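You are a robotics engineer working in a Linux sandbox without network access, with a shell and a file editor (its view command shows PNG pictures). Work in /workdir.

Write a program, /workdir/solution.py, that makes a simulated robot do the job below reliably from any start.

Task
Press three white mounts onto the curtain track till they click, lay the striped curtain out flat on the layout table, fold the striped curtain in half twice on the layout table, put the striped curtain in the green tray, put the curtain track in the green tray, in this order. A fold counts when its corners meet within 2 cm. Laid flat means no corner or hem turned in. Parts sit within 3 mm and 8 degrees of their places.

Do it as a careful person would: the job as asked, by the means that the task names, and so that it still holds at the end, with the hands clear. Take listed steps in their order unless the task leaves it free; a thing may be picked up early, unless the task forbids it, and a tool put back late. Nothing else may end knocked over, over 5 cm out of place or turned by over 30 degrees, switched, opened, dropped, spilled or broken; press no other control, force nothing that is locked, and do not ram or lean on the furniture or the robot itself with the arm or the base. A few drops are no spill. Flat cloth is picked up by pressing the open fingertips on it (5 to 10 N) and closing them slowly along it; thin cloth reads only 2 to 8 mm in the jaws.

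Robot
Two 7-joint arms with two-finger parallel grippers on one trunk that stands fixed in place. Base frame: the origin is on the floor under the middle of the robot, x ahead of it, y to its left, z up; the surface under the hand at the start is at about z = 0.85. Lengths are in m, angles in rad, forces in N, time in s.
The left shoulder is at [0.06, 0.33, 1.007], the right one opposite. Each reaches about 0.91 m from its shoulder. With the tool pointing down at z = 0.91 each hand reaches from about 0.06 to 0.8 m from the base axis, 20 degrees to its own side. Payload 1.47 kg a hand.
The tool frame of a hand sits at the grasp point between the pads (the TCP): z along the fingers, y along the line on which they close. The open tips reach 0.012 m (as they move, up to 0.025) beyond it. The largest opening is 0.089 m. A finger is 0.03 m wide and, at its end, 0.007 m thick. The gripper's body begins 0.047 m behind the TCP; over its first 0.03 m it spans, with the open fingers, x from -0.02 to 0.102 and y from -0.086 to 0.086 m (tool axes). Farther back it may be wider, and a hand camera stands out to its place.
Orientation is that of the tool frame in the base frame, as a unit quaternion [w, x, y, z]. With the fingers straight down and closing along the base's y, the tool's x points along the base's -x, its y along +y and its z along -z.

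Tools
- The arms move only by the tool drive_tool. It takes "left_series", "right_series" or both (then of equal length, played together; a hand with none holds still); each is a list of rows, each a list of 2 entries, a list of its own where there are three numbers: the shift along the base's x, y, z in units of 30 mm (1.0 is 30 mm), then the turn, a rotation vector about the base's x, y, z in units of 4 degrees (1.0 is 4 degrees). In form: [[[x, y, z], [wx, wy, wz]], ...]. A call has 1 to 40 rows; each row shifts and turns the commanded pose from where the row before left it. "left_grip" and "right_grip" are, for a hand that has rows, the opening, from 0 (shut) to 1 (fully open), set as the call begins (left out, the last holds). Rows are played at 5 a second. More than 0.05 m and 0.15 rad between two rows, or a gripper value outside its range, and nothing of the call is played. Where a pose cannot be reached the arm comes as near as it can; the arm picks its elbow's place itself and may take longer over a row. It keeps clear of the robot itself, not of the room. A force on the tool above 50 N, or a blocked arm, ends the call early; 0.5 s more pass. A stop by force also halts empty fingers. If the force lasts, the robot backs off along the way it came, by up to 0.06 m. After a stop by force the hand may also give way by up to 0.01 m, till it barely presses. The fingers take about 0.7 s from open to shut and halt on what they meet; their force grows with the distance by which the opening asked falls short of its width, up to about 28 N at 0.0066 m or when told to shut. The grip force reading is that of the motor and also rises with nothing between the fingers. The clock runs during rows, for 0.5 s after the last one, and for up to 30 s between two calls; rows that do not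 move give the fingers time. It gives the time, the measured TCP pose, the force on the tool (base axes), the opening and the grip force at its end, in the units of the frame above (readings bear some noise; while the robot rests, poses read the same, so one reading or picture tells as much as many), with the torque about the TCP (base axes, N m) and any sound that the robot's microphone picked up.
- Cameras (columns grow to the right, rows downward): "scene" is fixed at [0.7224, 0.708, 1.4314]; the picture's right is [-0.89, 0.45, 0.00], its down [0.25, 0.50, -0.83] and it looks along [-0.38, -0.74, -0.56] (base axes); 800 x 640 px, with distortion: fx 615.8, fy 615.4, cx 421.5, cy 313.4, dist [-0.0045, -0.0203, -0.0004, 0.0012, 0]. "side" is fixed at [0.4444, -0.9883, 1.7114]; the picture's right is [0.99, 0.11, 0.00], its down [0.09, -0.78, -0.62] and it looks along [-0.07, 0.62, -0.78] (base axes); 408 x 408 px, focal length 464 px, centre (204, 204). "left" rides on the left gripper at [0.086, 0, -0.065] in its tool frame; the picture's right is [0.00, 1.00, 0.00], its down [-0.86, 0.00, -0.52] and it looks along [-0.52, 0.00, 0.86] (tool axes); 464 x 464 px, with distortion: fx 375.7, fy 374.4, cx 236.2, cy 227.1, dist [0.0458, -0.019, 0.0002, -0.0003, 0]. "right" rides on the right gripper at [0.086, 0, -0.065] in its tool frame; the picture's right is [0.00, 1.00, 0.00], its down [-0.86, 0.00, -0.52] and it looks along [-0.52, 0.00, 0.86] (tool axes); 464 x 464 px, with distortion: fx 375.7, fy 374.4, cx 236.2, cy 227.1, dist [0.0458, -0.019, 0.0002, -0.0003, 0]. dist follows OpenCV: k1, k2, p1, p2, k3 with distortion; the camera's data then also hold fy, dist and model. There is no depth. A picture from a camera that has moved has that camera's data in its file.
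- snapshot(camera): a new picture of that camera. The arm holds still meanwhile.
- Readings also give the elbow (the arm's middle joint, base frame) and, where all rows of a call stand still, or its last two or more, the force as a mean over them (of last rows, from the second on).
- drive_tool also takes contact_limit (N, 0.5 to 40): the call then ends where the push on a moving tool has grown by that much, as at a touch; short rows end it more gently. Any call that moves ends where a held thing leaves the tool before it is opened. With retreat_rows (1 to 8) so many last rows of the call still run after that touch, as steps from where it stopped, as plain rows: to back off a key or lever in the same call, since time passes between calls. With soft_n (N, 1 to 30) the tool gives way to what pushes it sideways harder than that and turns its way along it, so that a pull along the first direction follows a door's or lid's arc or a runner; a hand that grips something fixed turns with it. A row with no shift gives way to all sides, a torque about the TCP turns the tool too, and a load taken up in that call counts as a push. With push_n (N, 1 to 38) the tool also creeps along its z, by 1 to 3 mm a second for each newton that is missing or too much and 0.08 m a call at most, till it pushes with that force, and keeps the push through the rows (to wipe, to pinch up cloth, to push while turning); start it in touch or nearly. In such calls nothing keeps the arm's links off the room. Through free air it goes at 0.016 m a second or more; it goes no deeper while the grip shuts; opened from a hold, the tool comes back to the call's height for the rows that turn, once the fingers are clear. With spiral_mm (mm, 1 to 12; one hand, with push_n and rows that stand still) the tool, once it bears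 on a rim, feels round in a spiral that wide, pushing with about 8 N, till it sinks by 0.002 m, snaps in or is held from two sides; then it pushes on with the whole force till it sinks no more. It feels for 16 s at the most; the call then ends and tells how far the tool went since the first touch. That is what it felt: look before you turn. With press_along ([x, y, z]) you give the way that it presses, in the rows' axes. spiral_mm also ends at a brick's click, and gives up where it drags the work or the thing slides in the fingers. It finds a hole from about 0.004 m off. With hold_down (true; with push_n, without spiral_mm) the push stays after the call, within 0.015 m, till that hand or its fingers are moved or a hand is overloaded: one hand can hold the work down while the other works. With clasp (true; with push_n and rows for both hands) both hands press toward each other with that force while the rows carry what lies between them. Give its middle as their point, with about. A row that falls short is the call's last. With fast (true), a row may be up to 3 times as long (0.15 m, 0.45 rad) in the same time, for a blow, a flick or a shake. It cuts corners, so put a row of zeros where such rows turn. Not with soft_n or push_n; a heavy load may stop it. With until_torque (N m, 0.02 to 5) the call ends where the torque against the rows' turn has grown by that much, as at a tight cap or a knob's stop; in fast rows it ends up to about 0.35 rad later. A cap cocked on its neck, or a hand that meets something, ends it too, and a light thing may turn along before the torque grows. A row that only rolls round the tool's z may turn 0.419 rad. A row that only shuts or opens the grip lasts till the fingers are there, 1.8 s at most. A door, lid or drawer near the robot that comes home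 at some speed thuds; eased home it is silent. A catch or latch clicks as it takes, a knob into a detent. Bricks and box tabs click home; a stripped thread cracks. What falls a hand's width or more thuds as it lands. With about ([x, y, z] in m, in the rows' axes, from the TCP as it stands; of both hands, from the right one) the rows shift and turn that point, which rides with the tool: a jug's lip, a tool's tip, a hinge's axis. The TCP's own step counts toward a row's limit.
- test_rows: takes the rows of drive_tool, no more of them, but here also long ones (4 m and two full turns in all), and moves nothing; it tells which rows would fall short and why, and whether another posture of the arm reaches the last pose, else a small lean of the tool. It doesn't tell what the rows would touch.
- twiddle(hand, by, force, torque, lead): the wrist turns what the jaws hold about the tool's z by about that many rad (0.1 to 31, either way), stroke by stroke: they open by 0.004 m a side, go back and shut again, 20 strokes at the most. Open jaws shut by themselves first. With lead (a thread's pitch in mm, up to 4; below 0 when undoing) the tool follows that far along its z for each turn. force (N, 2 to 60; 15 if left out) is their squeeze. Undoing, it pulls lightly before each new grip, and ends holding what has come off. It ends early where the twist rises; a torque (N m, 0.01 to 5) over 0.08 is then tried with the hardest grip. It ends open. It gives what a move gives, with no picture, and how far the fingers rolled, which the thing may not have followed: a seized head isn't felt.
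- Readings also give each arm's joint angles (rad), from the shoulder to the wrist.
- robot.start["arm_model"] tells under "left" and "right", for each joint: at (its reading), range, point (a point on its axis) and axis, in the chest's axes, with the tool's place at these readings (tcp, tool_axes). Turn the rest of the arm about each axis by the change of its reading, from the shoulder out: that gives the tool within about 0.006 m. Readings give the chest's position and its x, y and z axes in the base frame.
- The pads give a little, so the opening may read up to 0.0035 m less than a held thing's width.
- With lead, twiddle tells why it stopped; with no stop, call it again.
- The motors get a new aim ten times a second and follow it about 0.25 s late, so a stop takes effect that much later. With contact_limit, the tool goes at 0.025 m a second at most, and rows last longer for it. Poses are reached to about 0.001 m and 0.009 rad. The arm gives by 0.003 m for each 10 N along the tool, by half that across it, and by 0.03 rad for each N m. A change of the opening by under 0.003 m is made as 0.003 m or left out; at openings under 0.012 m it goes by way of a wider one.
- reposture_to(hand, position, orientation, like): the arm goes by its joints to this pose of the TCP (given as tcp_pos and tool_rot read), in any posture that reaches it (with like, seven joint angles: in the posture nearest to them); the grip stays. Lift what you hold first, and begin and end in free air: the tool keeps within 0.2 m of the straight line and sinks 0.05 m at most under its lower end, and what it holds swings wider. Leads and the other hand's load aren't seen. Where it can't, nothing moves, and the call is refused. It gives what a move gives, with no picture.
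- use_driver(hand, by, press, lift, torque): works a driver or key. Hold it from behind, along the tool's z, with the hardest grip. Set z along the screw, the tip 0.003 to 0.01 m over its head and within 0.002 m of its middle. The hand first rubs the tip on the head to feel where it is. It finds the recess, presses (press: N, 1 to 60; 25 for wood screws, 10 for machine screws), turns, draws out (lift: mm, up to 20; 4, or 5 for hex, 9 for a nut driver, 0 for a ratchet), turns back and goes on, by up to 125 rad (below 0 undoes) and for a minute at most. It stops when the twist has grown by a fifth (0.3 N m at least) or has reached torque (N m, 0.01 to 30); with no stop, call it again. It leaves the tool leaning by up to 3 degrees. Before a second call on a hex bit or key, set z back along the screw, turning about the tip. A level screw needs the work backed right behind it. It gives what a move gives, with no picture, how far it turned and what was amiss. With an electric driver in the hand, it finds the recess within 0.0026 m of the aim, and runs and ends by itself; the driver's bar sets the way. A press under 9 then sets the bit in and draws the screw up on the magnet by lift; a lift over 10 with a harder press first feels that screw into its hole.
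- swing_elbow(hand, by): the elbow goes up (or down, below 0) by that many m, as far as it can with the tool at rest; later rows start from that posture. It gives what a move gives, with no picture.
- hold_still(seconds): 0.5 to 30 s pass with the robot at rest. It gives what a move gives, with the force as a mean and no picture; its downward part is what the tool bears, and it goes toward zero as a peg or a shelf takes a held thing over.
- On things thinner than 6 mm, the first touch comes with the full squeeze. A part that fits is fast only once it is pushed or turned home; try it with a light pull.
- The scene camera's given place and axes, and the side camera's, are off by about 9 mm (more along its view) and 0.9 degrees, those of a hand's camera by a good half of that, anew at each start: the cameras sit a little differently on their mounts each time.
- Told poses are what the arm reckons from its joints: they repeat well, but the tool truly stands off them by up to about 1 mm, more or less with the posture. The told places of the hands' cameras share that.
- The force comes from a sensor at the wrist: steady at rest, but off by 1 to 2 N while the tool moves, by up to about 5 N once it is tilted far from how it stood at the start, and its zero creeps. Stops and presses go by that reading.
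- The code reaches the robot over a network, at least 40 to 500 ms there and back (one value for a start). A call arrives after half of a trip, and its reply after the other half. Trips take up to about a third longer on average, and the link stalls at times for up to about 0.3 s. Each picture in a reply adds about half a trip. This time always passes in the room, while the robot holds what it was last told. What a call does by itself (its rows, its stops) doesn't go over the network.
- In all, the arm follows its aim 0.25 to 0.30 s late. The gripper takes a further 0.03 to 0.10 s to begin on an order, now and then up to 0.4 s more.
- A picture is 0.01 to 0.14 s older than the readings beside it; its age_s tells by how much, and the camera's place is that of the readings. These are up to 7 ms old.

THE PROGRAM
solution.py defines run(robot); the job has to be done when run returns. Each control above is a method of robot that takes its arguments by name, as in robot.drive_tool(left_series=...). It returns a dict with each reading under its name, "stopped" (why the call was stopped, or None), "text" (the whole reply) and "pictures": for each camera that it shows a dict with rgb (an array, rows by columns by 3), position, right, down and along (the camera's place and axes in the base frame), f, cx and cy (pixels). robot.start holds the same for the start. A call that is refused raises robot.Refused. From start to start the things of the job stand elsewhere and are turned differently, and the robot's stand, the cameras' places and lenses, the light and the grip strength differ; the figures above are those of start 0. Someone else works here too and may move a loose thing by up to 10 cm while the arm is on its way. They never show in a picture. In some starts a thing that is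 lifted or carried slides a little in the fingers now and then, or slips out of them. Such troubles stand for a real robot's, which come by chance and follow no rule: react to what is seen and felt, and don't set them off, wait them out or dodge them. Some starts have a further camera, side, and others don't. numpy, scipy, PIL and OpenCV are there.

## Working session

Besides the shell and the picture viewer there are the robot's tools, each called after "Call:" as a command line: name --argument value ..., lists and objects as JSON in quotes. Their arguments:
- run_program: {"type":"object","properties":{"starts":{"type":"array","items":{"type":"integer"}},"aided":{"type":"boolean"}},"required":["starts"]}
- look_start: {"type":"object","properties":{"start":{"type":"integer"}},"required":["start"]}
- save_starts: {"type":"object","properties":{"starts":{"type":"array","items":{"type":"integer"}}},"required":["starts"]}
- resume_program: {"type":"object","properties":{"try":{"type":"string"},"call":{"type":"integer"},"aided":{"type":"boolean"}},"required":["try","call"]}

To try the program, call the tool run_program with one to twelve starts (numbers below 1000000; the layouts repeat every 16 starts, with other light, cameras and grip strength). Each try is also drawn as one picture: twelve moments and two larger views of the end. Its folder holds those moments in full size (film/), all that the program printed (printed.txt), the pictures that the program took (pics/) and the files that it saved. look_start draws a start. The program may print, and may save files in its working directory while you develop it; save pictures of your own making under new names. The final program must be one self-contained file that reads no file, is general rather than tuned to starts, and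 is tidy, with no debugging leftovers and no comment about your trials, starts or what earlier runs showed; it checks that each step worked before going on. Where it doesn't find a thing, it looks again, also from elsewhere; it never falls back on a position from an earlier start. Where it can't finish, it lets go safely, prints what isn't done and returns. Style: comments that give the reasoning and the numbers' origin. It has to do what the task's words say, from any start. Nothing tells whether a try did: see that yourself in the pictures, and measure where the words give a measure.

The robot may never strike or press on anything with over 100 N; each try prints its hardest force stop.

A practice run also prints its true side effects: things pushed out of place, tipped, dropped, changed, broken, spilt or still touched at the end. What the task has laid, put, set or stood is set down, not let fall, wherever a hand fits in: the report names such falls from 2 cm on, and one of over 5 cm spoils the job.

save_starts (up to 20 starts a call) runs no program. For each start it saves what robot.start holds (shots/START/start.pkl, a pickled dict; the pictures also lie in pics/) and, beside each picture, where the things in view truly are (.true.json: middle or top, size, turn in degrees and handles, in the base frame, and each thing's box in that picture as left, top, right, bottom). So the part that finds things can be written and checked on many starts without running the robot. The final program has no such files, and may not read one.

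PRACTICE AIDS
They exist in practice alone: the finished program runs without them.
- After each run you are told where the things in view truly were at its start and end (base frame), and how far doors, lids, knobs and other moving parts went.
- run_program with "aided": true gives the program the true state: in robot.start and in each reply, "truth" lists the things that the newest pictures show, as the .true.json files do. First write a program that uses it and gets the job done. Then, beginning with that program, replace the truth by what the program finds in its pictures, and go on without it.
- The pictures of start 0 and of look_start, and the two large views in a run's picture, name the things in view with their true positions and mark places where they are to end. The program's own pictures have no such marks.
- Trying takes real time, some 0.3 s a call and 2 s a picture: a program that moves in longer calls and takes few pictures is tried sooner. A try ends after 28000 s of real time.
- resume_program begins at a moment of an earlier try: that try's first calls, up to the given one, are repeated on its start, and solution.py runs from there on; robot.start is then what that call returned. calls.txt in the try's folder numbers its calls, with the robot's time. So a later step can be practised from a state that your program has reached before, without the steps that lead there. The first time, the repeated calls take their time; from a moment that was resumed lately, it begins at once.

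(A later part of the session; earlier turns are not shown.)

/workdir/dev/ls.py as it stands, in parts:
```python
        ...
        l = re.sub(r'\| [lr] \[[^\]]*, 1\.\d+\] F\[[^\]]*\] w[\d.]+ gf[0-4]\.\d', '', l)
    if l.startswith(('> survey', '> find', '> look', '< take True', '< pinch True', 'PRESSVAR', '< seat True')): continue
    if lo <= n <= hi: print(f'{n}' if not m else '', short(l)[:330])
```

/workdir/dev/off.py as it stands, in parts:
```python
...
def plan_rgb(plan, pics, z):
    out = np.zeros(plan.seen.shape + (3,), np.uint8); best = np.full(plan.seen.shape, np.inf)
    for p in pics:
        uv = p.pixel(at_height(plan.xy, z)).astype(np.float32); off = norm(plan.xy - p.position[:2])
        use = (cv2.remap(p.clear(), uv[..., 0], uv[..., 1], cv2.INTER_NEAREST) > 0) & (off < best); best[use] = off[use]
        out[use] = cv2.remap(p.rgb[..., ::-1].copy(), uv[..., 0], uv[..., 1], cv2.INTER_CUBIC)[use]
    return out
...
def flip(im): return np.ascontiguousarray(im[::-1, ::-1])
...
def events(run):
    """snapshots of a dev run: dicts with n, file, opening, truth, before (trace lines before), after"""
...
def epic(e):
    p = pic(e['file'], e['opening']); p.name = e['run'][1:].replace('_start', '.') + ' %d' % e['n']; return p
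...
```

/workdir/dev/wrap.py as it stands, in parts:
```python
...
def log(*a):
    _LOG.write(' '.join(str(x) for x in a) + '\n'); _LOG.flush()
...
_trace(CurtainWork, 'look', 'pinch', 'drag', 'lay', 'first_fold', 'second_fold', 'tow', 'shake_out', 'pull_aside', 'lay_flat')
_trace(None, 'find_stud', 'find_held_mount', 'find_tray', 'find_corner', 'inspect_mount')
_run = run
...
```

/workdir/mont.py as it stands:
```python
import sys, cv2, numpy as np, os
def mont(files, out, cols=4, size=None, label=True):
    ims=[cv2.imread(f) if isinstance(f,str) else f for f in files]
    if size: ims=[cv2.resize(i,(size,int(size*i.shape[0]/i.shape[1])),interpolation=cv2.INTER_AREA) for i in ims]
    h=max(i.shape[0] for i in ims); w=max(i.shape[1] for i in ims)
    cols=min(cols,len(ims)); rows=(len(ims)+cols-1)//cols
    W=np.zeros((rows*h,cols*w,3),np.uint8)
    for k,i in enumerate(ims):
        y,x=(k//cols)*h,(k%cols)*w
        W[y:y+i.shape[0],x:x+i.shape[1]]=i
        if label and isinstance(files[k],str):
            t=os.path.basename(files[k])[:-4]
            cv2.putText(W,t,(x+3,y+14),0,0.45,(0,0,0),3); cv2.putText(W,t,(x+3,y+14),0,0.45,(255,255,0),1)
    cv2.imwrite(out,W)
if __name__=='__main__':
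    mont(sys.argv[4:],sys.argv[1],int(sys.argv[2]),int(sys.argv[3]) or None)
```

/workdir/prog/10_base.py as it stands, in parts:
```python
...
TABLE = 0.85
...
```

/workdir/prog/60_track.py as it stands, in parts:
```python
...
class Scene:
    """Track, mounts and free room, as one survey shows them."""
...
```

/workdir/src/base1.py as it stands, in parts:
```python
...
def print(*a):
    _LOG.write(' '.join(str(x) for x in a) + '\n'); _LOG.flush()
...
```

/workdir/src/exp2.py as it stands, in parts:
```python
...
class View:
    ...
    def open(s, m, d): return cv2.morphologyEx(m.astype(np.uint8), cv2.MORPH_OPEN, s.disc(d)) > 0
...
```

Call:
run_program --starts '[3,5,7,11,12,13,14,15,16,17,22,25]' --aided true

```text
start 3: the program ran to its end; ended at 638 s after 463 calls; force stops 0; side effects: none; picture: runs/058_start3/film.png
truly, at the start (base frame, m): curtain track middle [0.748, -0.176, 0.86], turned -77.0 degrees; track mount middle [0.738, 0.171, 0.861], turned -24.0 degrees; track mount middle [0.525, -0.139, 0.861], turned 91.0 degrees; track mount middle [0.64, -0.133, 0.861], turned 108.0 degrees; striped curtain middle [0.504, 0.218, 0.866], its own corners [[0.503, 0.311, 0.851], [0.395, 0.213, 0.851], [0.615, 0.116, 0.851], [0.593, 0.3, 0.851]], 25% lying open; layout table top [0.54, -0.15, 0.85], turned -90.0 degrees; green tray top [0.485, -0.53, 0.854], turned -90.0 degrees
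truly, at the end (base frame, m): curtain track middle [0.483, -0.441, 0.864], turned 0.0 degrees; track mount middle [0.368, -0.44, 0.877], turned 80.0 degrees; track mount middle [0.598, -0.441, 0.877], turned -2.0 degrees; track mount middle [0.483, -0.441, 0.877], turned 78.0 degrees; striped curtain middle [0.477, -0.567, 0.858], its own corners [[0.407, -0.479, 0.858], [0.385, -0.491, 0.855], [0.389, -0.502, 0.861], [0.367, -0.492, 0.855]], 25% lying open; layout table top [0.54, -0.15, 0.85], turned -90.0 degrees; green tray top [0.485, -0.536, 0.854], turned -90.0 degrees; kit tray middle [0.485, -0.536, 0.867], turned -90.0 degrees; van curtain middle [0.48, 0.599, 0.851], its own corners [[0.317, 0.809, 0.851], [0.317, 0.405, 0.851], [0.635, 0.397, 0.851], [0.634, 0.799, 0.851]], 100% lying open
parked at 430; F1 [42, 33] flaw 0.020; F2 [38, 74, 41, 59, 37, 64] flaw 0.027; t577; in tray True; done

start 5: the program ran to its end; ended at 606 s after 344 calls; force stops 0; side effects: none; picture: runs/058_start5/film.png
truly, at the start (base frame, m): curtain track middle [0.646, 0.013, 0.86], turned 75.0 degrees; track mount middle [0.45, -0.033, 0.861], turned 101.0 degrees; track mount middle [0.704, 0.223, 0.861], turned -139.0 degrees; track mount middle [0.41, 0.095, 0.861], turned -114.0 degrees; striped curtain middle [0.372, 0.22, 0.865], its own corners [[0.35, 0.332, 0.851], [0.257, 0.21, 0.851], [0.481, 0.146, 0.851], [0.459, 0.316, 0.851]], 28% lying open; layout table top [0.44, -0.15, 0.85], turned -90.0 degrees; green tray top [0.385, -0.53, 0.854], turned -90.0 degrees
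truly, at the end (base frame, m): curtain track middle [0.64, -0.412, 0.86], turned 90.0 degrees; track mount middle [0.64, -0.527, 0.873], turned 71.0 degrees; track mount middle [0.64, -0.412, 0.873], turned -124.0 degrees; track mount middle [0.64, -0.297, 0.873], turned -166.0 degrees; striped curtain middle [0.414, 0.012, 0.86], its own corners [[0.502, -0.016, 0.851], [0.319, 0.197, 0.851], [0.379, 0.136, 0.872], [0.494, -0.172, 0.857]], 44% lying open; layout table top [0.44, -0.15, 0.85], turned -90.0 degrees; green tray top [0.385, -0.53, 0.854], turned -90.0 degrees; kit tray middle [0.385, -0.53, 0.867], turned -90.0 degrees; van curtain middle [0.38, 0.599, 0.851], its own corners [[0.217, 0.809, 0.851], [0.217, 0.405, 0.851], [0.535, 0.397, 0.851], [0.534, 0.799, 0.851]], 100% lying open
parked at 175; Not done the curtain is not flat

start 7: the program ran to its end; ended at 633 s after 396 calls; force stops 0; side effects: none; picture: runs/058_start7/film.png
truly, at the start (base frame, m): curtain track middle [0.58, 0.003, 0.86], turned -150.0 degrees; track mount middle [0.679, 0.287, 0.861], turned -23.0 degrees; track mount middle [0.641, 0.124, 0.861], turned 121.0 degrees; track mount middle [0.691, 0.358, 0.861], turned 53.0 degrees; striped curtain middle [0.47, 0.305, 0.865], its own corners [[0.448, 0.416, 0.851], [0.362, 0.309, 0.858], [0.579, 0.245, 0.851], [0.556, 0.399, 0.851]], 29% lying open; layout table top [0.54, -0.1, 0.85], turned -90.0 degrees; green tray top [0.485, -0.48, 0.854], turned -90.0 degrees; van curtain middle [0.48, 0.649, 0.851], its own corners [[0.317, 0.859, 0.851], [0.317, 0.455, 0.851], [0.635, 0.447, 0.851], [0.634, 0.849, 0.851]], 100% lying open
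truly, at the end (base frame, m): curtain track middle [0.484, -0.391, 0.864], turned 0.0 degrees; track mount middle [0.484, -0.391, 0.877], turned -4.0 degrees; track mount middle [0.599, -0.391, 0.877], turned -124.0 degrees; track mount middle [0.369, -0.391, 0.877], turned 143.0 degrees; striped curtain middle [0.48, -0.518, 0.858], its own corners [[0.38, -0.423, 0.857], [0.391, -0.441, 0.866], [0.38, -0.449, 0.855], [0.384, -0.452, 0.856]], 27% lying open; layout table top [0.54, -0.1, 0.85], turned -90.0 degrees; green tray top [0.485, -0.486, 0.854], turned -90.0 degrees; kit tray middle [0.485, -0.486, 0.867], turned -90.0 degrees; van curtain middle [0.48, 0.649, 0.851], its own corners [[0.317, 0.859, 0.851], [0.317, 0.455, 0.851], [0.635, 0.447, 0.851], [0.634, 0.849, 0.851]], 100% lying open
parked at 207; F1 [12, 11] flaw 0.011; F2 [8, 23, 20, 20, 14, 23] flaw 0.011; t324; F1 [11, 7] flaw 0.009; F2 [15, 24, 21, 26, 21, 4] flaw 0.013; t574; in tray True; done

start 11: the program ran to its end; ended at 489 s after 310 calls; force stops 0; side effects: none; picture: runs/058_start11/film.png
truly, at the start (base frame, m): curtain track middle [0.751, -0.066, 0.86], turned 63.0 degrees; track mount middle [0.614, 0.13, 0.861], turned 98.0 degrees; track mount middle [0.503, -0.06, 0.861], turned -24.0 degrees; track mount middle [0.663, 0.184, 0.861], turned 134.0 degrees; striped curtain middle [0.47, 0.255, 0.865], its own corners [[0.448, 0.366, 0.851], [0.362, 0.259, 0.858], [0.579, 0.195, 0.851], [0.556, 0.349, 0.851]], 29% lying open; layout table top [0.54, -0.15, 0.85], turned -90.0 degrees; green tray top [0.485, -0.53, 0.854], turned -90.0 degrees
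truly, at the end (base frame, m): curtain track middle [0.74, -0.41, 0.86], turned -79.0 degrees; track mount middle [0.74, -0.41, 0.873], turned -57.0 degrees; track mount middle [0.763, -0.523, 0.873], turned -43.0 degrees; track mount middle [0.718, -0.297, 0.873], turned -20.0 degrees; striped curtain middle [0.46, -0.14, 0.867], its own corners [[0.417, -0.149, 0.857], [0.504, -0.089, 0.863], [0.442, -0.054, 0.851], [0.541, -0.143, 0.853]], 15% lying open; layout table top [0.54, -0.15, 0.85], turned -90.0 degrees; green tray top [0.485, -0.53, 0.854], turned -90.0 degrees; kit tray middle [0.485, -0.53, 0.867], turned -90.0 degrees; van curtain middle [0.48, 0.599, 0.851], its own corners [[0.317, 0.809, 0.851], [0.317, 0.405, 0.851], [0.635, 0.397, 0.851], [0.634, 0.799, 0.851]], 100% lying open
parked at 177; Not done the curtain is not flat

start 12: the program ran to its end; ended at 553 s after 312 calls; force stops 0; side effects: none; picture: runs/058_start12/film.png
truly, at the start (base frame, m): curtain track middle [0.624, -0.045, 0.86], turned 172.0 degrees; track mount middle [0.581, 0.025, 0.861], turned 45.0 degrees; track mount middle [0.701, -0.223, 0.861], turned -124.0 degrees; track mount middle [0.68, 0.247, 0.861], turned -20.0 degrees; striped curtain middle [0.37, 0.205, 0.865], its own corners [[0.348, 0.316, 0.851], [0.262, 0.209, 0.858], [0.479, 0.145, 0.851], [0.456, 0.299, 0.851]], 29% lying open; layout table top [0.44, -0.2, 0.85], turned -90.0 degrees; green tray top [0.385, -0.58, 0.854], turned -90.0 degrees
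truly, at the end (base frame, m): curtain track middle [0.387, -0.481, 0.866], turned -1.0 degrees; track mount middle [0.502, -0.48, 0.878], turned 166.0 degrees; track mount middle [0.272, -0.478, 0.879], turned -38.0 degrees; track mount middle [0.387, -0.479, 0.878], turned 84.0 degrees; striped curtain middle [0.386, -0.58, 0.86], its own corners [[0.42, -0.53, 0.856], [0.315, -0.686, 0.855], [0.391, -0.645, 0.856], [0.328, -0.661, 0.855]], 25% lying open; layout table top [0.44, -0.2, 0.85], turned -90.0 degrees; green tray top [0.385, -0.58, 0.854], turned -90.0 degrees; van curtain middle [0.38, 0.549, 0.851], its own corners [[0.217, 0.759, 0.851], [0.217, 0.355, 0.851], [0.535, 0.347, 0.851], [0.534, 0.749, 0.851]], 100% lying open; kit tray middle [0.385, -0.58, 0.867], turned -90.0 degrees
parked at 224; F1 [49, 21] flaw 0.010; F2 [17, 28, 19] flaw 0.020; t487; in tray True; done

start 13: the program ran to its end; ended at 444 s after 249 calls; force stops 0; side effects: none; picture: runs/058_start13/film.png
truly, at the start (base frame, m): curtain track middle [0.63, -0.111, 0.86], turned 27.0 degrees; track mount middle [0.654, 0.393, 0.861], turned -122.0 degrees; track mount middle [0.686, 0.185, 0.861], turned 41.0 degrees; track mount middle [0.76, 0.304, 0.861], turned -19.0 degrees; striped curtain middle [0.378, 0.294, 0.868], its own corners [[0.379, 0.395, 0.851], [0.265, 0.29, 0.851], [0.478, 0.177, 0.851], [0.447, 0.368, 0.851]], 25% lying open; layout table top [0.49, -0.1, 0.85], turned -90.0 degrees; green tray top [0.435, -0.48, 0.854], turned -90.0 degrees; van curtain middle [0.43, 0.649, 0.851], its own corners [[0.267, 0.859, 0.851], [0.267, 0.455, 0.851], [0.585, 0.447, 0.851], [0.584, 0.849, 0.851]], 100% lying open
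truly, at the end (base frame, m): curtain track middle [0.434, -0.398, 0.864], turned -180.0 degrees; track mount middle [0.549, -0.398, 0.877], turned -32.0 degrees; track mount middle [0.434, -0.398, 0.877], turned 146.0 degrees; track mount middle [0.319, -0.399, 0.877], turned 72.0 degrees; striped curtain middle [0.439, -0.518, 0.858], its own corners [[0.338, -0.452, 0.872], [0.346, -0.437, 0.86], [0.348, -0.437, 0.855], [0.353, -0.435, 0.855]], 25% lying open; layout table top [0.49, -0.1, 0.85], turned -90.0 degrees; green tray top [0.435, -0.49, 0.854], turned -90.0 degrees; kit tray middle [0.435, -0.49, 0.867], turned -90.0 degrees; van curtain middle [0.43, 0.649, 0.851], its own corners [[0.267, 0.859, 0.851], [0.267, 0.455, 0.851], [0.585, 0.447, 0.851], [0.584, 0.849, 0.851]], 100% lying open; lining carpet piece middle [0.502, -0.782, 0.851], its own corners [[0.38, -0.657, 0.854], [0.375, -0.895, 0.851], [0.616, -0.902, 0.852], [0.621, -0.663, 0.851]], 100% lying open
parked at 213; F1 [16, 33] flaw 0.008; F2 [15, 16, 17, 45, 48, 34] flaw 0.013; t382; in tray True; done

start 14: the program ran to its end; ended at 470 s after 285 calls; force stops 0; side effects: none; picture: runs/058_start14/film.png
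truly, at the start (base frame, m): curtain track middle [0.514, 0.087, 0.86], turned 142.0 degrees; track mount middle [0.774, 0.117, 0.861], turned -28.0 degrees; track mount middle [0.689, 0.384, 0.861], turned 57.0 degrees; track mount middle [0.637, -0.196, 0.861], turned -41.0 degrees; striped curtain middle [0.47, 0.355, 0.865], its own corners [[0.448, 0.466, 0.851], [0.362, 0.359, 0.858], [0.579, 0.295, 0.851], [0.556, 0.449, 0.851]], 29% lying open; layout table top [0.54, -0.05, 0.85], turned -90.0 degrees; green tray top [0.485, -0.43, 0.854], turned -90.0 degrees
truly, at the end (base frame, m): curtain track middle [0.486, -0.343, 0.864], turned -180.0 degrees; track mount middle [0.371, -0.343, 0.877], turned -146.0 degrees; track mount middle [0.486, -0.343, 0.877], turned 10.0 degrees; track mount middle [0.601, -0.342, 0.877], turned 34.0 degrees; striped curtain middle [0.484, -0.456, 0.858], its own corners [[0.385, -0.387, 0.855], [0.396, -0.383, 0.862], [0.388, -0.354, 0.86], [0.407, -0.394, 0.869]], 28% lying open; layout table top [0.54, -0.05, 0.85], turned -90.0 degrees; green tray top [0.485, -0.437, 0.854], turned -90.0 degrees; kit tray middle [0.485, -0.437, 0.867], turned -90.0 degrees; van curtain middle [0.48, 0.699, 0.851], its own corners [[0.317, 0.909, 0.851], [0.317, 0.505, 0.851], [0.635, 0.497, 0.851], [0.634, 0.899, 0.851]], 100% lying open; lining carpet piece middle [0.552, -0.732, 0.851], its own corners [[0.43, -0.607, 0.854], [0.425, -0.845, 0.851], [0.666, -0.852, 0.852], [0.671, -0.613, 0.851]], 100% lying open
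parked at 262; F1 [15, 13] flaw 0.009; F2 [14, 34, 31, 29, 15, 27] flaw 0.014; t393; in tray True; done

start 15: the program ran to its end; ended at 684 s after 405 calls; force stops 0; side effects: kit curtain is still touched; picture: runs/058_start15/film.png
truly, at the start (base frame, m): curtain track middle [0.63, 0.068, 0.86], turned -92.0 degrees; track mount middle [0.695, 0.218, 0.861], turned -51.0 degrees; track mount middle [0.566, 0.225, 0.861], turned 143.0 degrees; track mount middle [0.678, -0.032, 0.861], turned 105.0 degrees; striped curtain middle [0.42, 0.405, 0.865], its own corners [[0.398, 0.516, 0.851], [0.312, 0.409, 0.858], [0.529, 0.345, 0.851], [0.506, 0.499, 0.851]], 29% lying open; layout table top [0.49, 0.0, 0.85], turned -90.0 degrees; green tray top [0.435, -0.38, 0.854], turned -90.0 degrees
truly, at the end (base frame, m): curtain track middle [0.7, -0.412, 0.86], turned -90.0 degrees; track mount middle [0.7, -0.412, 0.873], turned -36.0 degrees; track mount middle [0.7, -0.527, 0.873], turned 158.0 degrees; track mount middle [0.7, -0.297, 0.873], turned 136.0 degrees; striped curtain middle [0.361, 0.26, 1.105], its own corners [[0.359, 0.249, 1.012], [0.32, 0.265, 0.899], [0.426, 0.231, 1.004], [0.37, 0.277, 1.242]], 13% lying open; layout table top [0.49, 0.0, 0.85], turned -90.0 degrees; green tray top [0.435, -0.38, 0.854], turned -90.0 degrees; kit tray middle [0.435, -0.38, 0.867], turned -90.0 degrees; lining carpet piece middle [0.502, -0.682, 0.851], its own corners [[0.38, -0.557, 0.854], [0.375, -0.795, 0.851], [0.616, -0.802, 0.852], [0.621, -0.563, 0.851]], 100% lying open
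parked at 206; F1 [8, 41] flaw 0.010; F2 [11, 15, 22, 49, 59, 39] flaw 0.011; t355; late

start 16: the program ran to its end; ended at 605 s after 401 calls; force stops 0; side effects: none; picture: runs/058_start16/film.png
truly, at the start (base frame, m): curtain track middle [0.461, -0.178, 0.86], turned -17.0 degrees; track mount middle [0.642, 0.292, 0.861], turned -148.0 degrees; track mount middle [0.693, -0.101, 0.861], turned -2.0 degrees; track mount middle [0.687, 0.17, 0.861], turned -55.0 degrees; striped curtain middle [0.343, 0.159, 0.866], its own corners [[0.33, 0.263, 0.851], [0.237, 0.146, 0.857], [0.45, 0.076, 0.851], [0.456, 0.247, 0.851]], 25% lying open; layout table top [0.44, -0.2, 0.85], turned -90.0 degrees; green tray top [0.385, -0.58, 0.854], turned -90.0 degrees; van curtain middle [0.38, 0.549, 0.851], its own corners [[0.217, 0.759, 0.851], [0.217, 0.355, 0.851], [0.535, 0.347, 0.851], [0.534, 0.749, 0.851]], 100% lying open; kit tray middle [0.385, -0.58, 0.867], turned -90.0 degrees; van curtain middle [0.76, 0.549, 0.851], its own corners [[0.597, 0.759, 0.851], [0.598, 0.355, 0.852], [0.915, 0.346, 0.851], [0.914, 0.75, 0.851]], 100% lying open
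truly, at the end (base frame, m): curtain track middle [0.631, -0.41, 0.86], turned 101.0 degrees; track mount middle [0.631, -0.41, 0.873], turned 165.0 degrees; track mount middle [0.608, -0.297, 0.873], turned 0.0 degrees; track mount middle [0.653, -0.522, 0.873], turned -116.0 degrees; striped curtain middle [0.467, -0.019, 0.856], its own corners [[0.323, 0.135, 0.864], [0.669, 0.05, 0.859], [0.499, -0.182, 0.851], [0.318, -0.152, 0.864]], 67% lying open; layout table top [0.44, -0.2, 0.85], turned -90.0 degrees; green tray top [0.385, -0.58, 0.854], turned -90.0 degrees; van curtain middle [0.38, 0.549, 0.851], its own corners [[0.217, 0.759, 0.851], [0.217, 0.355, 0.851], [0.535, 0.347, 0.851], [0.534, 0.749, 0.851]], 100% lying open; kit tray middle [0.385, -0.58, 0.867], turned -90.0 degrees
parked at 293; Not done the curtain is not flat

start 17: the program ran to its end; ended at 682 s after 366 calls; force stops 0; side effects: none; picture: runs/058_start17/film.png
truly, at the start (base frame, m): curtain track middle [0.598, 0.0, 0.86], turned -118.0 degrees; track mount middle [0.696, 0.197, 0.861], turned -83.0 degrees; track mount middle [0.638, 0.317, 0.861], turned 95.0 degrees; track mount middle [0.628, 0.263, 0.861], turned -121.0 degrees; striped curtain middle [0.42, 0.329, 0.865], its own corners [[0.405, 0.436, 0.851], [0.309, 0.327, 0.851], [0.538, 0.25, 0.851], [0.475, 0.412, 0.854]], 27% lying open; layout table top [0.49, -0.05, 0.85], turned -90.0 degrees; green tray top [0.435, -0.43, 0.854], turned -90.0 degrees; kit tray middle [0.435, -0.43, 0.867], turned -90.0 degrees
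truly, at the end (base frame, m): curtain track middle [0.701, -0.41, 0.86], turned -90.0 degrees; track mount middle [0.7, -0.295, 0.873], turned -68.0 degrees; track mount middle [0.701, -0.41, 0.873], turned -84.0 degrees; track mount middle [0.701, -0.525, 0.873], turned -52.0 degrees; striped curtain middle [0.393, 0.064, 0.861], its own corners [[0.442, 0.206, 0.854], [0.478, -0.172, 0.871], [0.431, 0.118, 0.851], [0.335, 0.205, 0.851]], 39% lying open; layout table top [0.49, -0.05, 0.85], turned -90.0 degrees; green tray top [0.435, -0.43, 0.854], turned -90.0 degrees; kit tray middle [0.435, -0.43, 0.867], turned -90.0 degrees; lining carpet piece middle [0.502, -0.732, 0.851], its own corners [[0.38, -0.607, 0.854], [0.375, -0.845, 0.851], [0.616, -0.852, 0.852], [0.621, -0.613, 0.851]], 100% lying open; fabric swatch middle [0.9, 0.012, 0.852], its own corners [[0.8, 0.061, 0.851], [0.801, 0.061, 0.854], [1.0, 0.056, 0.853], [0.999, 0.058, 0.851]], 52% lying open
parked at 299; late

start 22: the program ran to its end; ended at 572 s after 394 calls; force stops 0; side effects: none; picture: runs/058_start22/film.png
truly, at the start (base frame, m): curtain track middle [0.559, 0.172, 0.86], turned -176.0 degrees; track mount middle [0.532, 0.379, 0.861], turned -33.0 degrees; track mount middle [0.684, -0.001, 0.861], turned -33.0 degrees; track mount middle [0.606, -0.179, 0.861], turned 148.0 degrees; striped curtain middle [0.37, 0.355, 0.865], its own corners [[0.348, 0.466, 0.851], [0.262, 0.359, 0.858], [0.479, 0.295, 0.851], [0.456, 0.449, 0.851]], 29% lying open; layout table top [0.44, -0.05, 0.85], turned -90.0 degrees; green tray top [0.385, -0.43, 0.854], turned -90.0 degrees
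truly, at the end (base frame, m): curtain track middle [0.482, 0.091, 0.86], turned 180.0 degrees; track mount middle [0.455, 0.033, 0.861], turned 163.0 degrees; track mount middle [0.482, 0.091, 0.873], turned 85.0 degrees; track mount middle [0.367, 0.091, 0.873], turned -179.0 degrees; striped curtain middle [0.465, 0.116, 0.877], its own corners [[0.461, 0.111, 0.864], [0.427, 0.129, 0.904], [0.448, 0.173, 0.851], [0.59, 0.195, 0.851]], 17% lying open; layout table top [0.44, -0.05, 0.85], turned -90.0 degrees; green tray top [0.385, -0.43, 0.854], turned -90.0 degrees; kit tray middle [0.385, -0.43, 0.867], turned -90.0 degrees; van curtain middle [0.38, 0.699, 0.851], its own corners [[0.217, 0.909, 0.851], [0.217, 0.505, 0.851], [0.535, 0.497, 0.851], [0.534, 0.899, 0.851]], 100% lying open; lining carpet piece middle [0.452, -0.732, 0.851], its own corners [[0.33, -0.607, 0.854], [0.325, -0.845, 0.851], [0.566, -0.852, 0.852], [0.571, -0.613, 0.851]], 100% lying open
Not done the track is nowhere to be seen

start 25: the program ran to its end; ended at 682 s after 368 calls; force stops 0; side effects: kit curtain is still touched; picture: runs/058_start25/film.png
truly, at the start (base frame, m): curtain track middle [0.569, 0.241, 0.86], turned 2.0 degrees; track mount middle [0.608, 0.463, 0.861], turned 69.0 degrees; track mount middle [0.654, 0.336, 0.861], turned -9.0 degrees; track mount middle [0.622, -0.045, 0.861], turned -124.0 degrees; striped curtain middle [0.33, 0.374, 0.871], its own corners [[0.318, 0.487, 0.851], [0.221, 0.371, 0.851], [0.447, 0.327, 0.851], [0.392, 0.444, 0.851]], 23% lying open; layout table top [0.44, 0.0, 0.85], turned -90.0 degrees; green tray top [0.385, -0.38, 0.854], turned -90.0 degrees
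truly, at the end (base frame, m): curtain track middle [0.641, -0.411, 0.86], turned -90.0 degrees; track mount middle [0.64, -0.526, 0.873], turned -40.0 degrees; track mount middle [0.641, -0.411, 0.873], turned -10.0 degrees; track mount middle [0.641, -0.296, 0.873], turned -155.0 degrees; striped curtain middle [0.418, -0.022, 0.863], its own corners [[0.499, -0.092, 0.862], [0.494, -0.033, 0.851], [0.441, 0.204, 0.852], [0.317, 0.053, 0.85]], 30% lying open; layout table top [0.44, 0.0, 0.85], turned -90.0 degrees; green tray top [0.385, -0.38, 0.854], turned -90.0 degrees; van curtain middle [0.38, 0.749, 0.851], its own corners [[0.217, 0.959, 0.851], [0.217, 0.555, 0.851], [0.535, 0.547, 0.851], [0.534, 0.949, 0.851]], 100% lying open; kit tray middle [0.385, -0.38, 0.867], turned -90.0 degrees
parked at 274; late
```

```bash
cd /workdir/dev; cat > tr.py <<'E'
# one-line story of the track stage
import sys, re, glob
for r in sorted(glob.glob(f'/workdir/runs/{sys.argv[1]}_start*'), key=lambda r: int(r.split('start')[-1])):
    o = []; n = 0
    for l in open(r + '/log.txt'):
        m = re.match(r'\[(\d+) ', l)
        if m:
            n = int(m.group(1))
            if 'left the tool' in l: o.append('SLIP')
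            if 'blocked' in l: o.append('BLOCK')
            if 'heard' in l: o.append('(' + re.search(r'heard: *(?:a )?(\w+ ?\w*)', l).group(1).strip() + ')')
            if 'spiral' in l: o.append('sp')
        if l.startswith('> lay_flat'): o.append('|')
        if '|' in o and not l.startswith(('> into_tray', '> move_track', '< take', '> press_all')): continue
        for k, v in (('> move_track', f'{n}mv'), ('> fit_one', f'{n}fit'), ('> stand_mount', 'stand'), ('< take False', 'MISS'), ('< seat False', 'NOSEAT'), ('> press_all', 'PRESSALL'), ('> pull_aside', 'PULL'), ('< find_stud None', 'nostud'), ('< find_held_mount None', 'nodot')):
            if l.startswith(k): o.append(v)
    print(r.split('start')[-1], ' '.join(o))
E
python3 tr.py 058
```

```text
3 16mv 34fit NOSEAT stand 54fit NOSEAT stand 74fit NOSEAT stand 94fit 103fit NOSEAT stand 123fit NOSEAT stand 143fit NOSEAT stand 163fit NOSEAT stand 184fit NOSEAT stand 206fit SLIP NOSEAT 220fit (snap) sp 240fit NOSEAT stand 260fit (snap) sp 283fit (snap) 304mv SLIP 317mv | 446mv
5 16mv 33fit (snap) 56fit (snap) 78fit (snap) sp 103mv |
7 16mv 33fit (snap) sp 57fit NOSEAT stand 77fit (snap) sp 97fit (snap) sp 120mv SLIP 133mv | | 381mv
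11 19mv 39fit (snap) 62fit sp (snap) 83fit (snap) 106mv |
12 16mv 33fit sp (snap) 57fit (snap) sp 80fit 89fit sp (snap) 112mv | 295mv
13 16mv 35fit sp (snap) 60fit (snap) 83fit sp (snap) 104mv | 234mv
14 16fit (snap) 39fit 48fit (snap) 74fit stand 92fit NOSEAT stand 112fit NOSEAT stand 132fit (snap) 155mv | 270mv
15 19mv 37fit (snap) 58fit (snap) 81fit NOSEAT stand 101fit 110fit (snap) 135mv | |
16 50mv 68fit stand 90fit stand 107fit (snap) 130fit stand 147fit (snap) 171fit (snap) 194mv SLIP |
17 MISS 48mv 65fit NOSEAT stand 85fit (snap) 108fit (snap) 128fit stand 145fit (snap) 171mv |
22 SLIP 68mv 95fit sp (snap) 129fit stand 156fit SLIP NOSEAT 180fit stand 207fit sp (snap) PULL PULL PULL 314fit MISS PULL PULL
25 50mv 67fit stand 84fit (snap) 107fit (snap) sp 127fit sp (snap) 152mv |
```

```bash
cd /workdir/dev; python3 ls.py 058_start3 34 48 -a -m | cut -c1-200; for r in 3 7 14 15 17; do grep -E "find_held|find_stud [\[N]|seat" ../runs/058_start$r/log.txt | grep -v "^> find" | sed -E 's/< find_held_mount /d/; s/< find_stud.*/S/; s/> seat (\w)\w+.*yaw=(.....).*/\n\1\2/; s/< seat //' | tr '\n' ' ' | sed 's/ \+/ /g; s/0\.0/./g; s/ -\?0\.\? \?\]/]/g'; echo; done
```

```text
 [34 snaps {camera: right} t=40]
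34 < scene [ .5374 -.0308] .2506 loose [([.7355 .1695], ([.5225 -.1389], ([.6368 -.1334],] bare [-1 0 1] edge .25
34 > fit_one
 [35 drive l7 r7 {fast: True g: .47 g: .47} t=44]
 [36 drive r2 {} t=44] | r [.5231 -.1386 .9345] F[-.3 .4 -.3] w.0423 gf0.0
 [37 snaps {camera: right} t=44]
37 > inspect_mount
37 < inspect_mount (0.9106 Mount(head=[ .524  -.1384 .868 ] axis=[. . 1.]
37 > take right [ .524  -.1384 .879 ] yaw=-2.8797 .026
 [38 drive r2 {} t=46] | r [.5241 -.1382 .9147] F[.0 .1 -.1] w.0423 gf0.0
 [39 drive r1 {contact_limit: 6 g: .47} t=48] | r [.5236 -.1391 .8784] F[.2 .5 -.3] w.0423 gf0.0
 [40 drive r2 {g: .0} t=49] | r [.5236 -.1392 .8785] F[.1 .4 -.3] w.0255 gf25.0
40 > seat right [ .5236 -.1392 .8785] yaw=-2.8829 
 [41 snaps {camera: right} t=49]
41 < find_held_mount [ .0006 -.0007 . ]
 [42 drive r17 {} t=53] | r [.4326 -.0838 .9212] F[.3 .1 -.3] w.0255 gf25.1
    T track [.54 -.029 .86]; [.738 .171 .861]; [.432 -.082 .904]; [.64 -.133 .861];
 [43 snaps {camera: right} t=53]
43 < find_stud [ .4263 -.0578]
43 < find_held_mount [ .0022 -.0014 . ]
43 < seat False
43 > stand_mount right [ .5236 -.1392 .8785] yaw=-2.8829 
 [44 drive r6 {} t=55] | r [.5004 -.1611 .9202] F[.1 .4 -.3] w.0255 gf25.2
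    T track [.54 -.029 .86]; [.738 .171 .861]; [.5 -.159 .903]; [.64 -.133 .861];
 [45 drive r1 {} t=56] | r [.4994 -.1595 .8908] F[-.4 .1 -.2] w.0252 gf25.2
    T track [.54 -.029 .86]; [.738 .171 .861]; [.499 -.158 .873]; [.64 -.133 .861];
 [46 drive r1 {contact_limit: 4} t=58] STOP r touch | r [.5001 -.16 .8785] F[.1 .2 -.2] w.0252 gf24.6
    T track [.54 -.029 .86]; [.738 .171 .861]; [.5 -.158 .861]; [.64 -.133 .861];
 [47 drive r1 {g: .44} t=58] | r [.5001 -.16 .8785] F[.0 .3 -.5] w.0393 gf0.1
 [48 drive r2 {} t=60] | r [.5 -.1601 .9284] F[.0 .3 -.5] w.0393 gf0.1
 r-2.88 d[ .006 -.007] S d[ .022 -.014] False r-2.87 d[-.003 -.009] S d[ .013 -.013] False r-2.87 d[-.002 -.006] S d[ .015 -.014] False r-2.87 d[ .001 -.007] S d[ .017 -.014] False r-2.87 d[ .002 -.007] S d[ .02 -.013] False r-2.88 d[ 0. -.01] S d[ .016 -.012] False r-2.88 d[ .001 -.008] S d[ .045 -.01] False r-2.87 d[ .001 -.008] S d[ .018 -.013] False r-2.87 d[ 0. -.005] False r-2.61 d[ .008 -.01] S d[ .019 -.011] True r-2.88 d[ .002 -.008] S d[ .02 -.011] False r-2.61 d[-.001 -.01] S d[ .011 -.013] True l2.878 d[ .007 .008] S d[ .012 .008] True 
 l2.884 d[.004 .005] S d[-.007 0.] True l3.139 d[-.005 .006] S d[ .086 .005] False l2.619 d[ .004 .003] S d[-.006 -.005] True l3.145 d[.003 .007] S d[.011 .003] True 
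 r-2.88 d[-.003 -.005] S d[.001 .004] True l2.355 d[-.001 -0.] S d[ .007 .007] True l2.876 d[ .004 -.001] S d[ .024 .002] False l2.876 d[-.004 -.001] S d[.039 .001] False l2.880 d[.002 .001] S d[ .008 -.001] True 
 l2.872 d[.008 .001] S d[ .004 -.007] True l2.880 d[ .003 .001] S d[ .01 -.008] True r-2.61 d[-.283 .049] S d[ .005 -.014] False l2.623 d[.005 .001] S d[-.001 -.003] True 
 l3.141 d[ .001 .007] S d[-.005 -.009] False r-2.61 d[ 0. .003] S d[-.002 -.011] True l2.880 d[ .002 .003] S d[-.002 -.005] True l2.615 d[0. .002] S d[-.006 -.002] True 
```

```bash
cd /workdir/dev; python3 ls.py 058_start22 10 250 -m | cut -c1-200
```

```text
16 < scene [.5583 .1737] .0721 loose [([.5315 .3794], ([.6062 -.1788], ([.6845 -.0008],] bare [-1 0 1] edge .184
21 > inspect_mount
21 < inspect_mount (0.9695 Mount(head=[.5322 .3793 .868 ] axis=[. . 1.]
21 > take left [.5322 .3793 .879 ] yaw=3.1415 .026
 [25 drive l19 {} t=32] STOP l the held thing left the tool; the commanded pose is now the | l [.5127 -.0715 .9139] F[-.4 .6 .6] w.0 gf19.9 
    T track [.559 .172 .86]; [.455 .033 .861] y163.0 t180; [.684 -.001 .861]; [.606 -.179 .861];
38 > inspect_mount
38 < inspect_mount (0.4413 Mount(head=[ .8568 -.5018 .854 ] axis=[ . . -1.]
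38 > inspect_mount
38 < inspect_mount (0.4525 Mount(head=[ .8531 -.266  .868 ] axis=[. . 1.]
38 > inspect_mount
38 < inspect_mount (0.4751 Mount(head=[ .8611 -.1879 .8636] axis=[ .9406 -.1659 .2963]
38 > inspect_mount
38 < inspect_mount (0.4518 Mount(head=[ .8552 -.1909 .854 ] axis=[ . . -1.]
38 > inspect_mount
38 < inspect_mount (0.4864 Mount(head=[ .8553 -.4274 .8636] axis=[-.4776 .8271 .2963]
43 > inspect_mount
43 < inspect_mount (0.4393 Mount(head=[ .1448 -.0155 .8636] axis=[ .4776 -.8271 .2963]
43 > inspect_mount
43 < inspect_mount (0.4482 Mount(head=[ .3582 -.6144 .8636] axis=[.  .9551 .2963]
43 < scene [.5586 .1732] .0720 loose [([.606 -.1787], ([.6843 -.0009],] bare [-1 0 1] edge .184
46 > inspect_mount
46 < inspect_mount (0.9453 Mount(head=[ .6056 -.179  .868 ] axis=[. . 1.]
46 > take right [ .6056 -.179  .879 ] yaw=-2.8797 .026
    T track [.559 .172 .86]; [.455 .033 .861] y163.0 t180; [.684 -.001 .861]; [.531 .012 .861];
63 > inspect_mount
63 < inspect_mount (0.4383 Mount(head=[ .8556 -.5018 .854 ] axis=[ . . -1.]
63 > inspect_mount
63 < inspect_mount (0.4776 Mount(head=[ .8524 -.4281 .868 ] axis=[. . 1.]
63 > inspect_mount
63 < inspect_mount (0.4484 Mount(head=[ .8531 -.266  .868 ] axis=[. . 1.]
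63 > inspect_mount
63 < inspect_mount (0.4798 Mount(head=[ .8596 -.1871 .8636] axis=[ .9406 -.1659 .2963]
63 > inspect_mount
63 < inspect_mount (0.4550 Mount(head=[ .855  -.1911 .854 ] axis=[ . . -1.]
68 > inspect_mount
68 < inspect_mount (0.4354 Mount(head=[ .1459 -.0107 .8636] axis=[ .4776 -.8271 .2963]
68 > inspect_mount
68 < inspect_mount (0.4281 Mount(head=[ .3603 -.6145 .8636] axis=[.1659 .9406 .2963]
68 < scene [.5587 .1732] .0721 loose [([.6843 -.0011], ([.5313 .0122],] bare [-1 0 1] edge .182
68 > move_track [.48 .09] .0
71 > take left [.5968 .174  .8785] yaw=3.2137 [ . -.] .018 .042
    T track [.481 .09 .86]; [.455 .033 .861] y163.0 t180; [.684 -.001 .861]; [.531 .012 .861];
90 > inspect_mount
90 < inspect_mount (0.2482 Mount(head=[.3796 .1038 .8636] axis=[.9406 .1659 .2963]
90 > inspect_mount
90 < inspect_mount (0.2090 Mount(head=[.4278 .0948 .8636] axis=[-.7316 -.6139 .2963]
90 > inspect_mount
90 < inspect_mount (0.4343 Mount(head=[ .8596 -.5018 .854 ] axis=[ . . -1.]
90 > inspect_mount
90 < inspect_mount (0.4497 Mount(head=[ .8581 -.2687 .8636] axis=[-.4776 -.8271 .2963]
90 > inspect_mount
90 < inspect_mount (0.4825 Mount(head=[ .8576 -.1872 .8636] axis=[ .9406 -.1659 .2963]
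90 > inspect_mount
90 < inspect_mount (0.4550 Mount(head=[ .8591 -.191  .854 ] axis=[ . . -1.]
90 > inspect_mount
90 < inspect_mount (0.4776 Mount(head=[ .8582 -.4276 .8636] axis=[-.4776 .8271 .2963]
95 > inspect_mount
95 < inspect_mount (0.4369 Mount(head=[ .1437 -.0322 .8636] axis=[ .4776 -.8271 .2963]
95 > inspect_mount
95 < inspect_mount (0.4539 Mount(head=[ .3576 -.6149 .8636] axis=[.1659 .9406 .2963]
95 < scene [.4828 .0887] .0017 loose [([.6846 -.001], ([.5314 .0124],] bare [-1 0 1] edge .184
95 > fit_one
98 > inspect_mount
98 < inspect_mount (0.9213 Mount(head=[.5308 .0123 .868 ] axis=[. . 1.]
98 > take left [.5308 .0123 .879 ] yaw=2.6179 .026
101 > seat left [.5304 .0124 .8793] yaw=2.6113 [.0044 .0009]
102 < find_held_mount [.0005 .0001 . ]
    T track [.481 .09 .86]; [.455 .033 .861] y163.0 t180; [.684 -.001 .861]; [.369 .114 .902] y-177.0 t1;
104 < find_stud [.3656 .0906]
104 < find_held_mount [ .0011 .0007 -. ]
108 > press left [.3656 .091  .8913] yaw=1.5725 
    T track [.481 .09 .86]; [.455 .033 .861] y163.0 t180; [.684 -.001 .861]; [.366 .09 .879] y-178.0 t1;
 [111 drive l5 {push_n: 25} t=161] heard: snap | l [.3666 .0907 .8913] F[-8.2 1.9 25.2] w.0256 gf25.9
    T track [.482 .091 .86]; [.455 .033 .861] y163.0 t180; [.684 -.001 .861]; [.367 .09 .873];
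111 < press True
124 > inspect_mount
124 < inspect_mount (0.2022 Mount(head=[.4288 .0949 .8636] axis=[-.7316 -.6139 .2963]
124 > inspect_mount
124 < inspect_mount (0.4361 Mount(head=[ .8578 -.5017 .854 ] axis=[ . . -1.]
124 > inspect_mount
124 < inspect_mount (0.4528 Mount(head=[ .8544 -.2657 .868 ] axis=[. . 1.]
124 > inspect_mount
124 < inspect_mount (0.4795 Mount(head=[ .8612 -.1875 .8636] axis=[ .9406 -.1659 .2963]
124 > inspect_mount
124 < inspect_mount (0.4527 Mount(head=[ .8565 -.1907 .854 ] axis=[ . . -1.]
124 > inspect_mount
124 < inspect_mount (0.4824 Mount(head=[ .8547 -.4277 .868 ] axis=[. . 1.]
129 > inspect_mount
129 < inspect_mount (0.0 Mount(head=[ .0895 -.0534 .868 ] axis=[. . 1.]
129 > inspect_mount
129 < inspect_mount (0.4417 Mount(head=[.145  .0022 .8636] axis=[ .4776 -.8271 .2963]
129 > inspect_mount
129 < inspect_mount (0.4097 Mount(head=[ .3611 -.6142 .8636] axis=[.  .9551 .2963]
129 < scene [.4826 .0895] .0122 loose [([.6846 -.0009],] bare [0 1] edge .18
129 > fit_one
132 > inspect_mount
132 < inspect_mount (0.9585 Mount(head=[ .6842 -.001  .868 ] axis=[. . 1.]
132 > take right [ .6821 -.0023 .8805] yaw=-2.6179 [.1732 .1 ] .026
135 > stand_mount right [ .6823 -.0029 .8805] yaw=-2.6233 [.1798 .0953]
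    T track [.482 .091 .86]; [.455 .033 .861] y163.0 t180; [.643 -.018 .861]; [.367 .09 .873];
151 > inspect_mount
151 < inspect_mount (0.4376 Mount(head=[ .8522 -.5016 .854 ] axis=[ . . -1.]
151 > inspect_mount
151 < inspect_mount (0.4543 Mount(head=[ .8492 -.266  .868 ] axis=[. . 1.]
151 > inspect_mount
151 < inspect_mount (0.4776 Mount(head=[ .8491 -.4279 .868 ] axis=[. . 1.]
151 > inspect_mount
151 < inspect_mount (0.4745 Mount(head=[ .8589 -.1871 .8636] axis=[ .9406 -.1659 .2963]
151 > inspect_mount
151 < inspect_mount (0.4513 Mount(head=[ .8526 -.1913 .854 ] axis=[ . . -1.]
156 > inspect_mount
156 < inspect_mount (0.4335 Mount(head=[ .1442 -.0094 .8636] axis=[ .4776 -.8271 .2963]
156 > inspect_mount
156 < inspect_mount (0.4148 Mount(head=[ .3598 -.6144 .8636] axis=[.  .9551 .2963]
156 < scene [.4827 .0892] .0133 loose [([.6431 -.0175],] bare [0 1] edge .182
156 > fit_one
159 > inspect_mount
159 < inspect_mount (0.9621 Mount(head=[ .6426 -.0176 .868 ] axis=[. . 1.]
159 > take right [ .6426 -.0176 .879 ] yaw=-2.6179 .026
162 > seat right [ .6423 -.0166 .8791] yaw=-2.6215 [-.0019 -.0005]
163 < find_held_mount [-.0002 -.0006 . ]
 [164 drive r13 {} t=234] STOP r the held thing left the tool; the commanded pose is now the | r [.6058 .0014 .9211] F[-.3 .1 .0] w.0 gf20.9
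    T track [.482 .091 .86]; [.455 .033 .861] y163.0 t180; [.611 -.019 .862] y-130.0 t73; [.367 .09 .873];
164 < seat False
170 > inspect_mount
170 < inspect_mount (0.8909 Mount(head=[ .608  -.0135 .8636] axis=[-.6139 .7316 .2963]
175 > inspect_mount
175 < inspect_mount (0.8860 Mount(head=[ .6081 -.0134 .8636] axis=[-.6139 .7316 .2963]
175 > inspect_mount
175 < inspect_mount (0.8341 Mount(head=[ .6076 -.0134 .8636] axis=[-.6139 .7316 .2963]
175 > inspect_mount
175 < inspect_mount (0.4409 Mount(head=[ .8547 -.502  .854 ] axis=[ . . -1.]
175 > inspect_mount
175 < inspect_mount (0.4747 Mount(head=[ .8539 -.4279 .8636] axis=[-.4776 .8271 .2963]
175 > inspect_mount
175 < inspect_mount (0.4538 Mount(head=[ .8511 -.2661 .868 ] axis=[. . 1.]
175 > inspect_mount
175 < inspect_mount (0.4777 Mount(head=[ .8617 -.187  .8636] axis=[ .9406 -.1659 .2963]
175 > inspect_mount
175 < inspect_mount (0.4536 Mount(head=[ .8547 -.1913 .854 ] axis=[ . . -1.]
180 > inspect_mount
180 < inspect_mount (0.4290 Mount(head=[ .1459 -.0074 .8636] axis=[-.  -.9551 .2963]
180 > inspect_mount
180 < inspect_mount (0.4075 Mount(head=[ .3591 -.6239 .8636] axis=[-.  -.9551 .2963]
180 < scene [.4826 .0895] .0113 loose [([.608 -.0135] [-.61 .73 .3]] bare [0 1] edge .182
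180 > fit_one
183 > inspect_mount
183 < inspect_mount (0.9390 Mount(head=[ .6082 -.0145 .8636] axis=[-.6139 .7316 .2963]
183 > take right [ .604  -.0095 .8814] yaw=-.8726 [ .225  -.2681] .026
186 > stand_mount right [ .6037 -.0095 .8815] yaw=-.8791 [ .2276 -.2626]
    T track [.482 .091 .86]; [.455 .033 .861] y163.0 t180; [.599 .0 .862] y146.0 t3; [.367 .09 .873];
202 > inspect_mount
202 < inspect_mount (0.4369 Mount(head=[ .8545 -.5022 .854 ] axis=[ . . -1.]
202 > inspect_mount
202 < inspect_mount (0.4736 Mount(head=[ .8523 -.4284 .868 ] axis=[. . 1.]
202 > inspect_mount
202 < inspect_mount (0.4524 Mount(head=[ .8521 -.2664 .868 ] axis=[. . 1.]
202 > inspect_mount
202 < inspect_mount (0.4799 Mount(head=[ .86  -.1868 .8636] axis=[ .9406 -.1659 .2963]
202 > inspect_mount
202 < inspect_mount (0.4517 Mount(head=[ .8545 -.1918 .854 ] axis=[ . . -1.]
207 > inspect_mount
207 < inspect_mount (8.8660e-18 Mount(head=[.1245 .0208 .8636] axis=[-.1659 -.9406 .2963]
207 > inspect_mount
207 < inspect_mount (0.4427 Mount(head=[.1454 .0186 .8636] axis=[ .4776 -.8271 .2963]
207 > inspect_mount
207 < inspect_mount (0.4127 Mount(head=[ .3601 -.6144 .8636] axis=[.  .9551 .2963]
207 < scene [.4822 .0896] .0106 loose [([.5988 .0],] bare [0 1] edge .182
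207 > fit_one
210 > inspect_mount
210 < inspect_mount (0.9240 Mount(head=[ .5985 -.0007 .868 ] axis=[. . 1.]
210 > take left [ .5985 -.0007 .879 ] yaw=2.6179 .026
213 > seat left [ .5983 -.0013 .8793] yaw=2.6176 [-.0024 -.0014]
214 < find_held_mount [-.0004 -. . ]
    T track [.482 .091 .86]; [.455 .033 .861] y163.0 t180; [.483 .115 .903]; [.367 .09 .873];
216 < find_stud [.4811 .0908]
216 < find_held_mount [ . .0006 -. ]
220 > press left [.4811 .0907 .8913] yaw=1.5814 
    T track [.481 .091 .86]; [.455 .033 .861] y163.0 t180; [.481 .091 .879]; [.366 .09 .873];
 [223 drive l5 {push_n: 25} t=331] heard: snap | l [.4816 .0904 .8911] F[-7.0 3.7 25.6] w.0256 gf25.7
    T track [.482 .091 .86]; [.455 .033 .861] y163.0 t180; [.482 .09 .873]; [.367 .091 .873];
223 < press True
236 > inspect_mount
236 < inspect_mount (0.4370 Mount(head=[ .8591 -.5025 .854 ] axis=[ . . -1.]
236 > inspect_mount
236 < inspect_mount (0.4472 Mount(head=[ .8576 -.269  .8636] axis=[-.4776 -.8271 .2963]
236 > inspect_mount
236 < inspect_mount (0.4793 Mount(head=[ .8611 -.1867 .8636] axis=[ .9406 -.1659 .2963]
236 > inspect_mount
236 < inspect_mount (0.4532 Mount(head=[ .8585 -.1917 .854 ] axis=[ . . -1.]
236 > inspect_mount
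236 < inspect_mount (0.4812 Mount(head=[ .8583 -.428  .8636] axis=[-.4776 .8271 .2963]
241 > inspect_mount
241 < inspect_mount (0.0 Mount(head=[ .0885 -.0483 .868 ] axis=[. . 1.]
241 > inspect_mount
241 < inspect_mount (0.4380 Mount(head=[ .146  -.0115 .8636] axis=[-.  -.9551 .2963]
241 > inspect_mount
241 < inspect_mount (0.4124 Mount(head=[ .3603 -.6147 .8636] axis=[.  .9551 .2963]
241 < scene [.4824 .0891] -.0009 loose [] bare [1] edge .18
241 > pull_aside
243 < cloth flaw .206 rag .021 box [[.285 .279] [.476 .214] [.487 .429] [.279 .471]] corners [([.455 .45] 1]
243 > pinch {left: [.3852 .3481 .879 ] yaw=3.1415 }
```

```bash
cd /workdir/dev; sed -i "s/, 'inspect_mount')/)/" wrap.py; sed -i "s/'< seat True'))/'< seat True', '> inspect', '< inspect'))/" ls.py; cat > t19.py <<'E'
from off import *
ev = events('058_start22'); idx = {e['n']: k for k, e in enumerate(ev)}
def scene(last, first=None):
    k = idx[last]; ps = [epic(e) for e in ev[k - 2:k + 1]]; return ps, Scene(ps, first)
ps0, first = scene(16); ps, sc = scene(38, first)
plan = sc.table.plan; im = plan_rgb(plan, ps, TABLE); im2 = im.copy()
im2[first.paint] = (0, 0, 255); im2[sc.table.clearance == 0] = (255, 0, 0)
mont([flip(im[60:360, 250:560]), flip(im2[60:360, 250:560]), flip(plan_rgb(plan, ps0, TABLE)[60:360, 250:560])], '/workdir/view/m.png', 3)
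E
python3 t19.py
```

```text
(no output)
```

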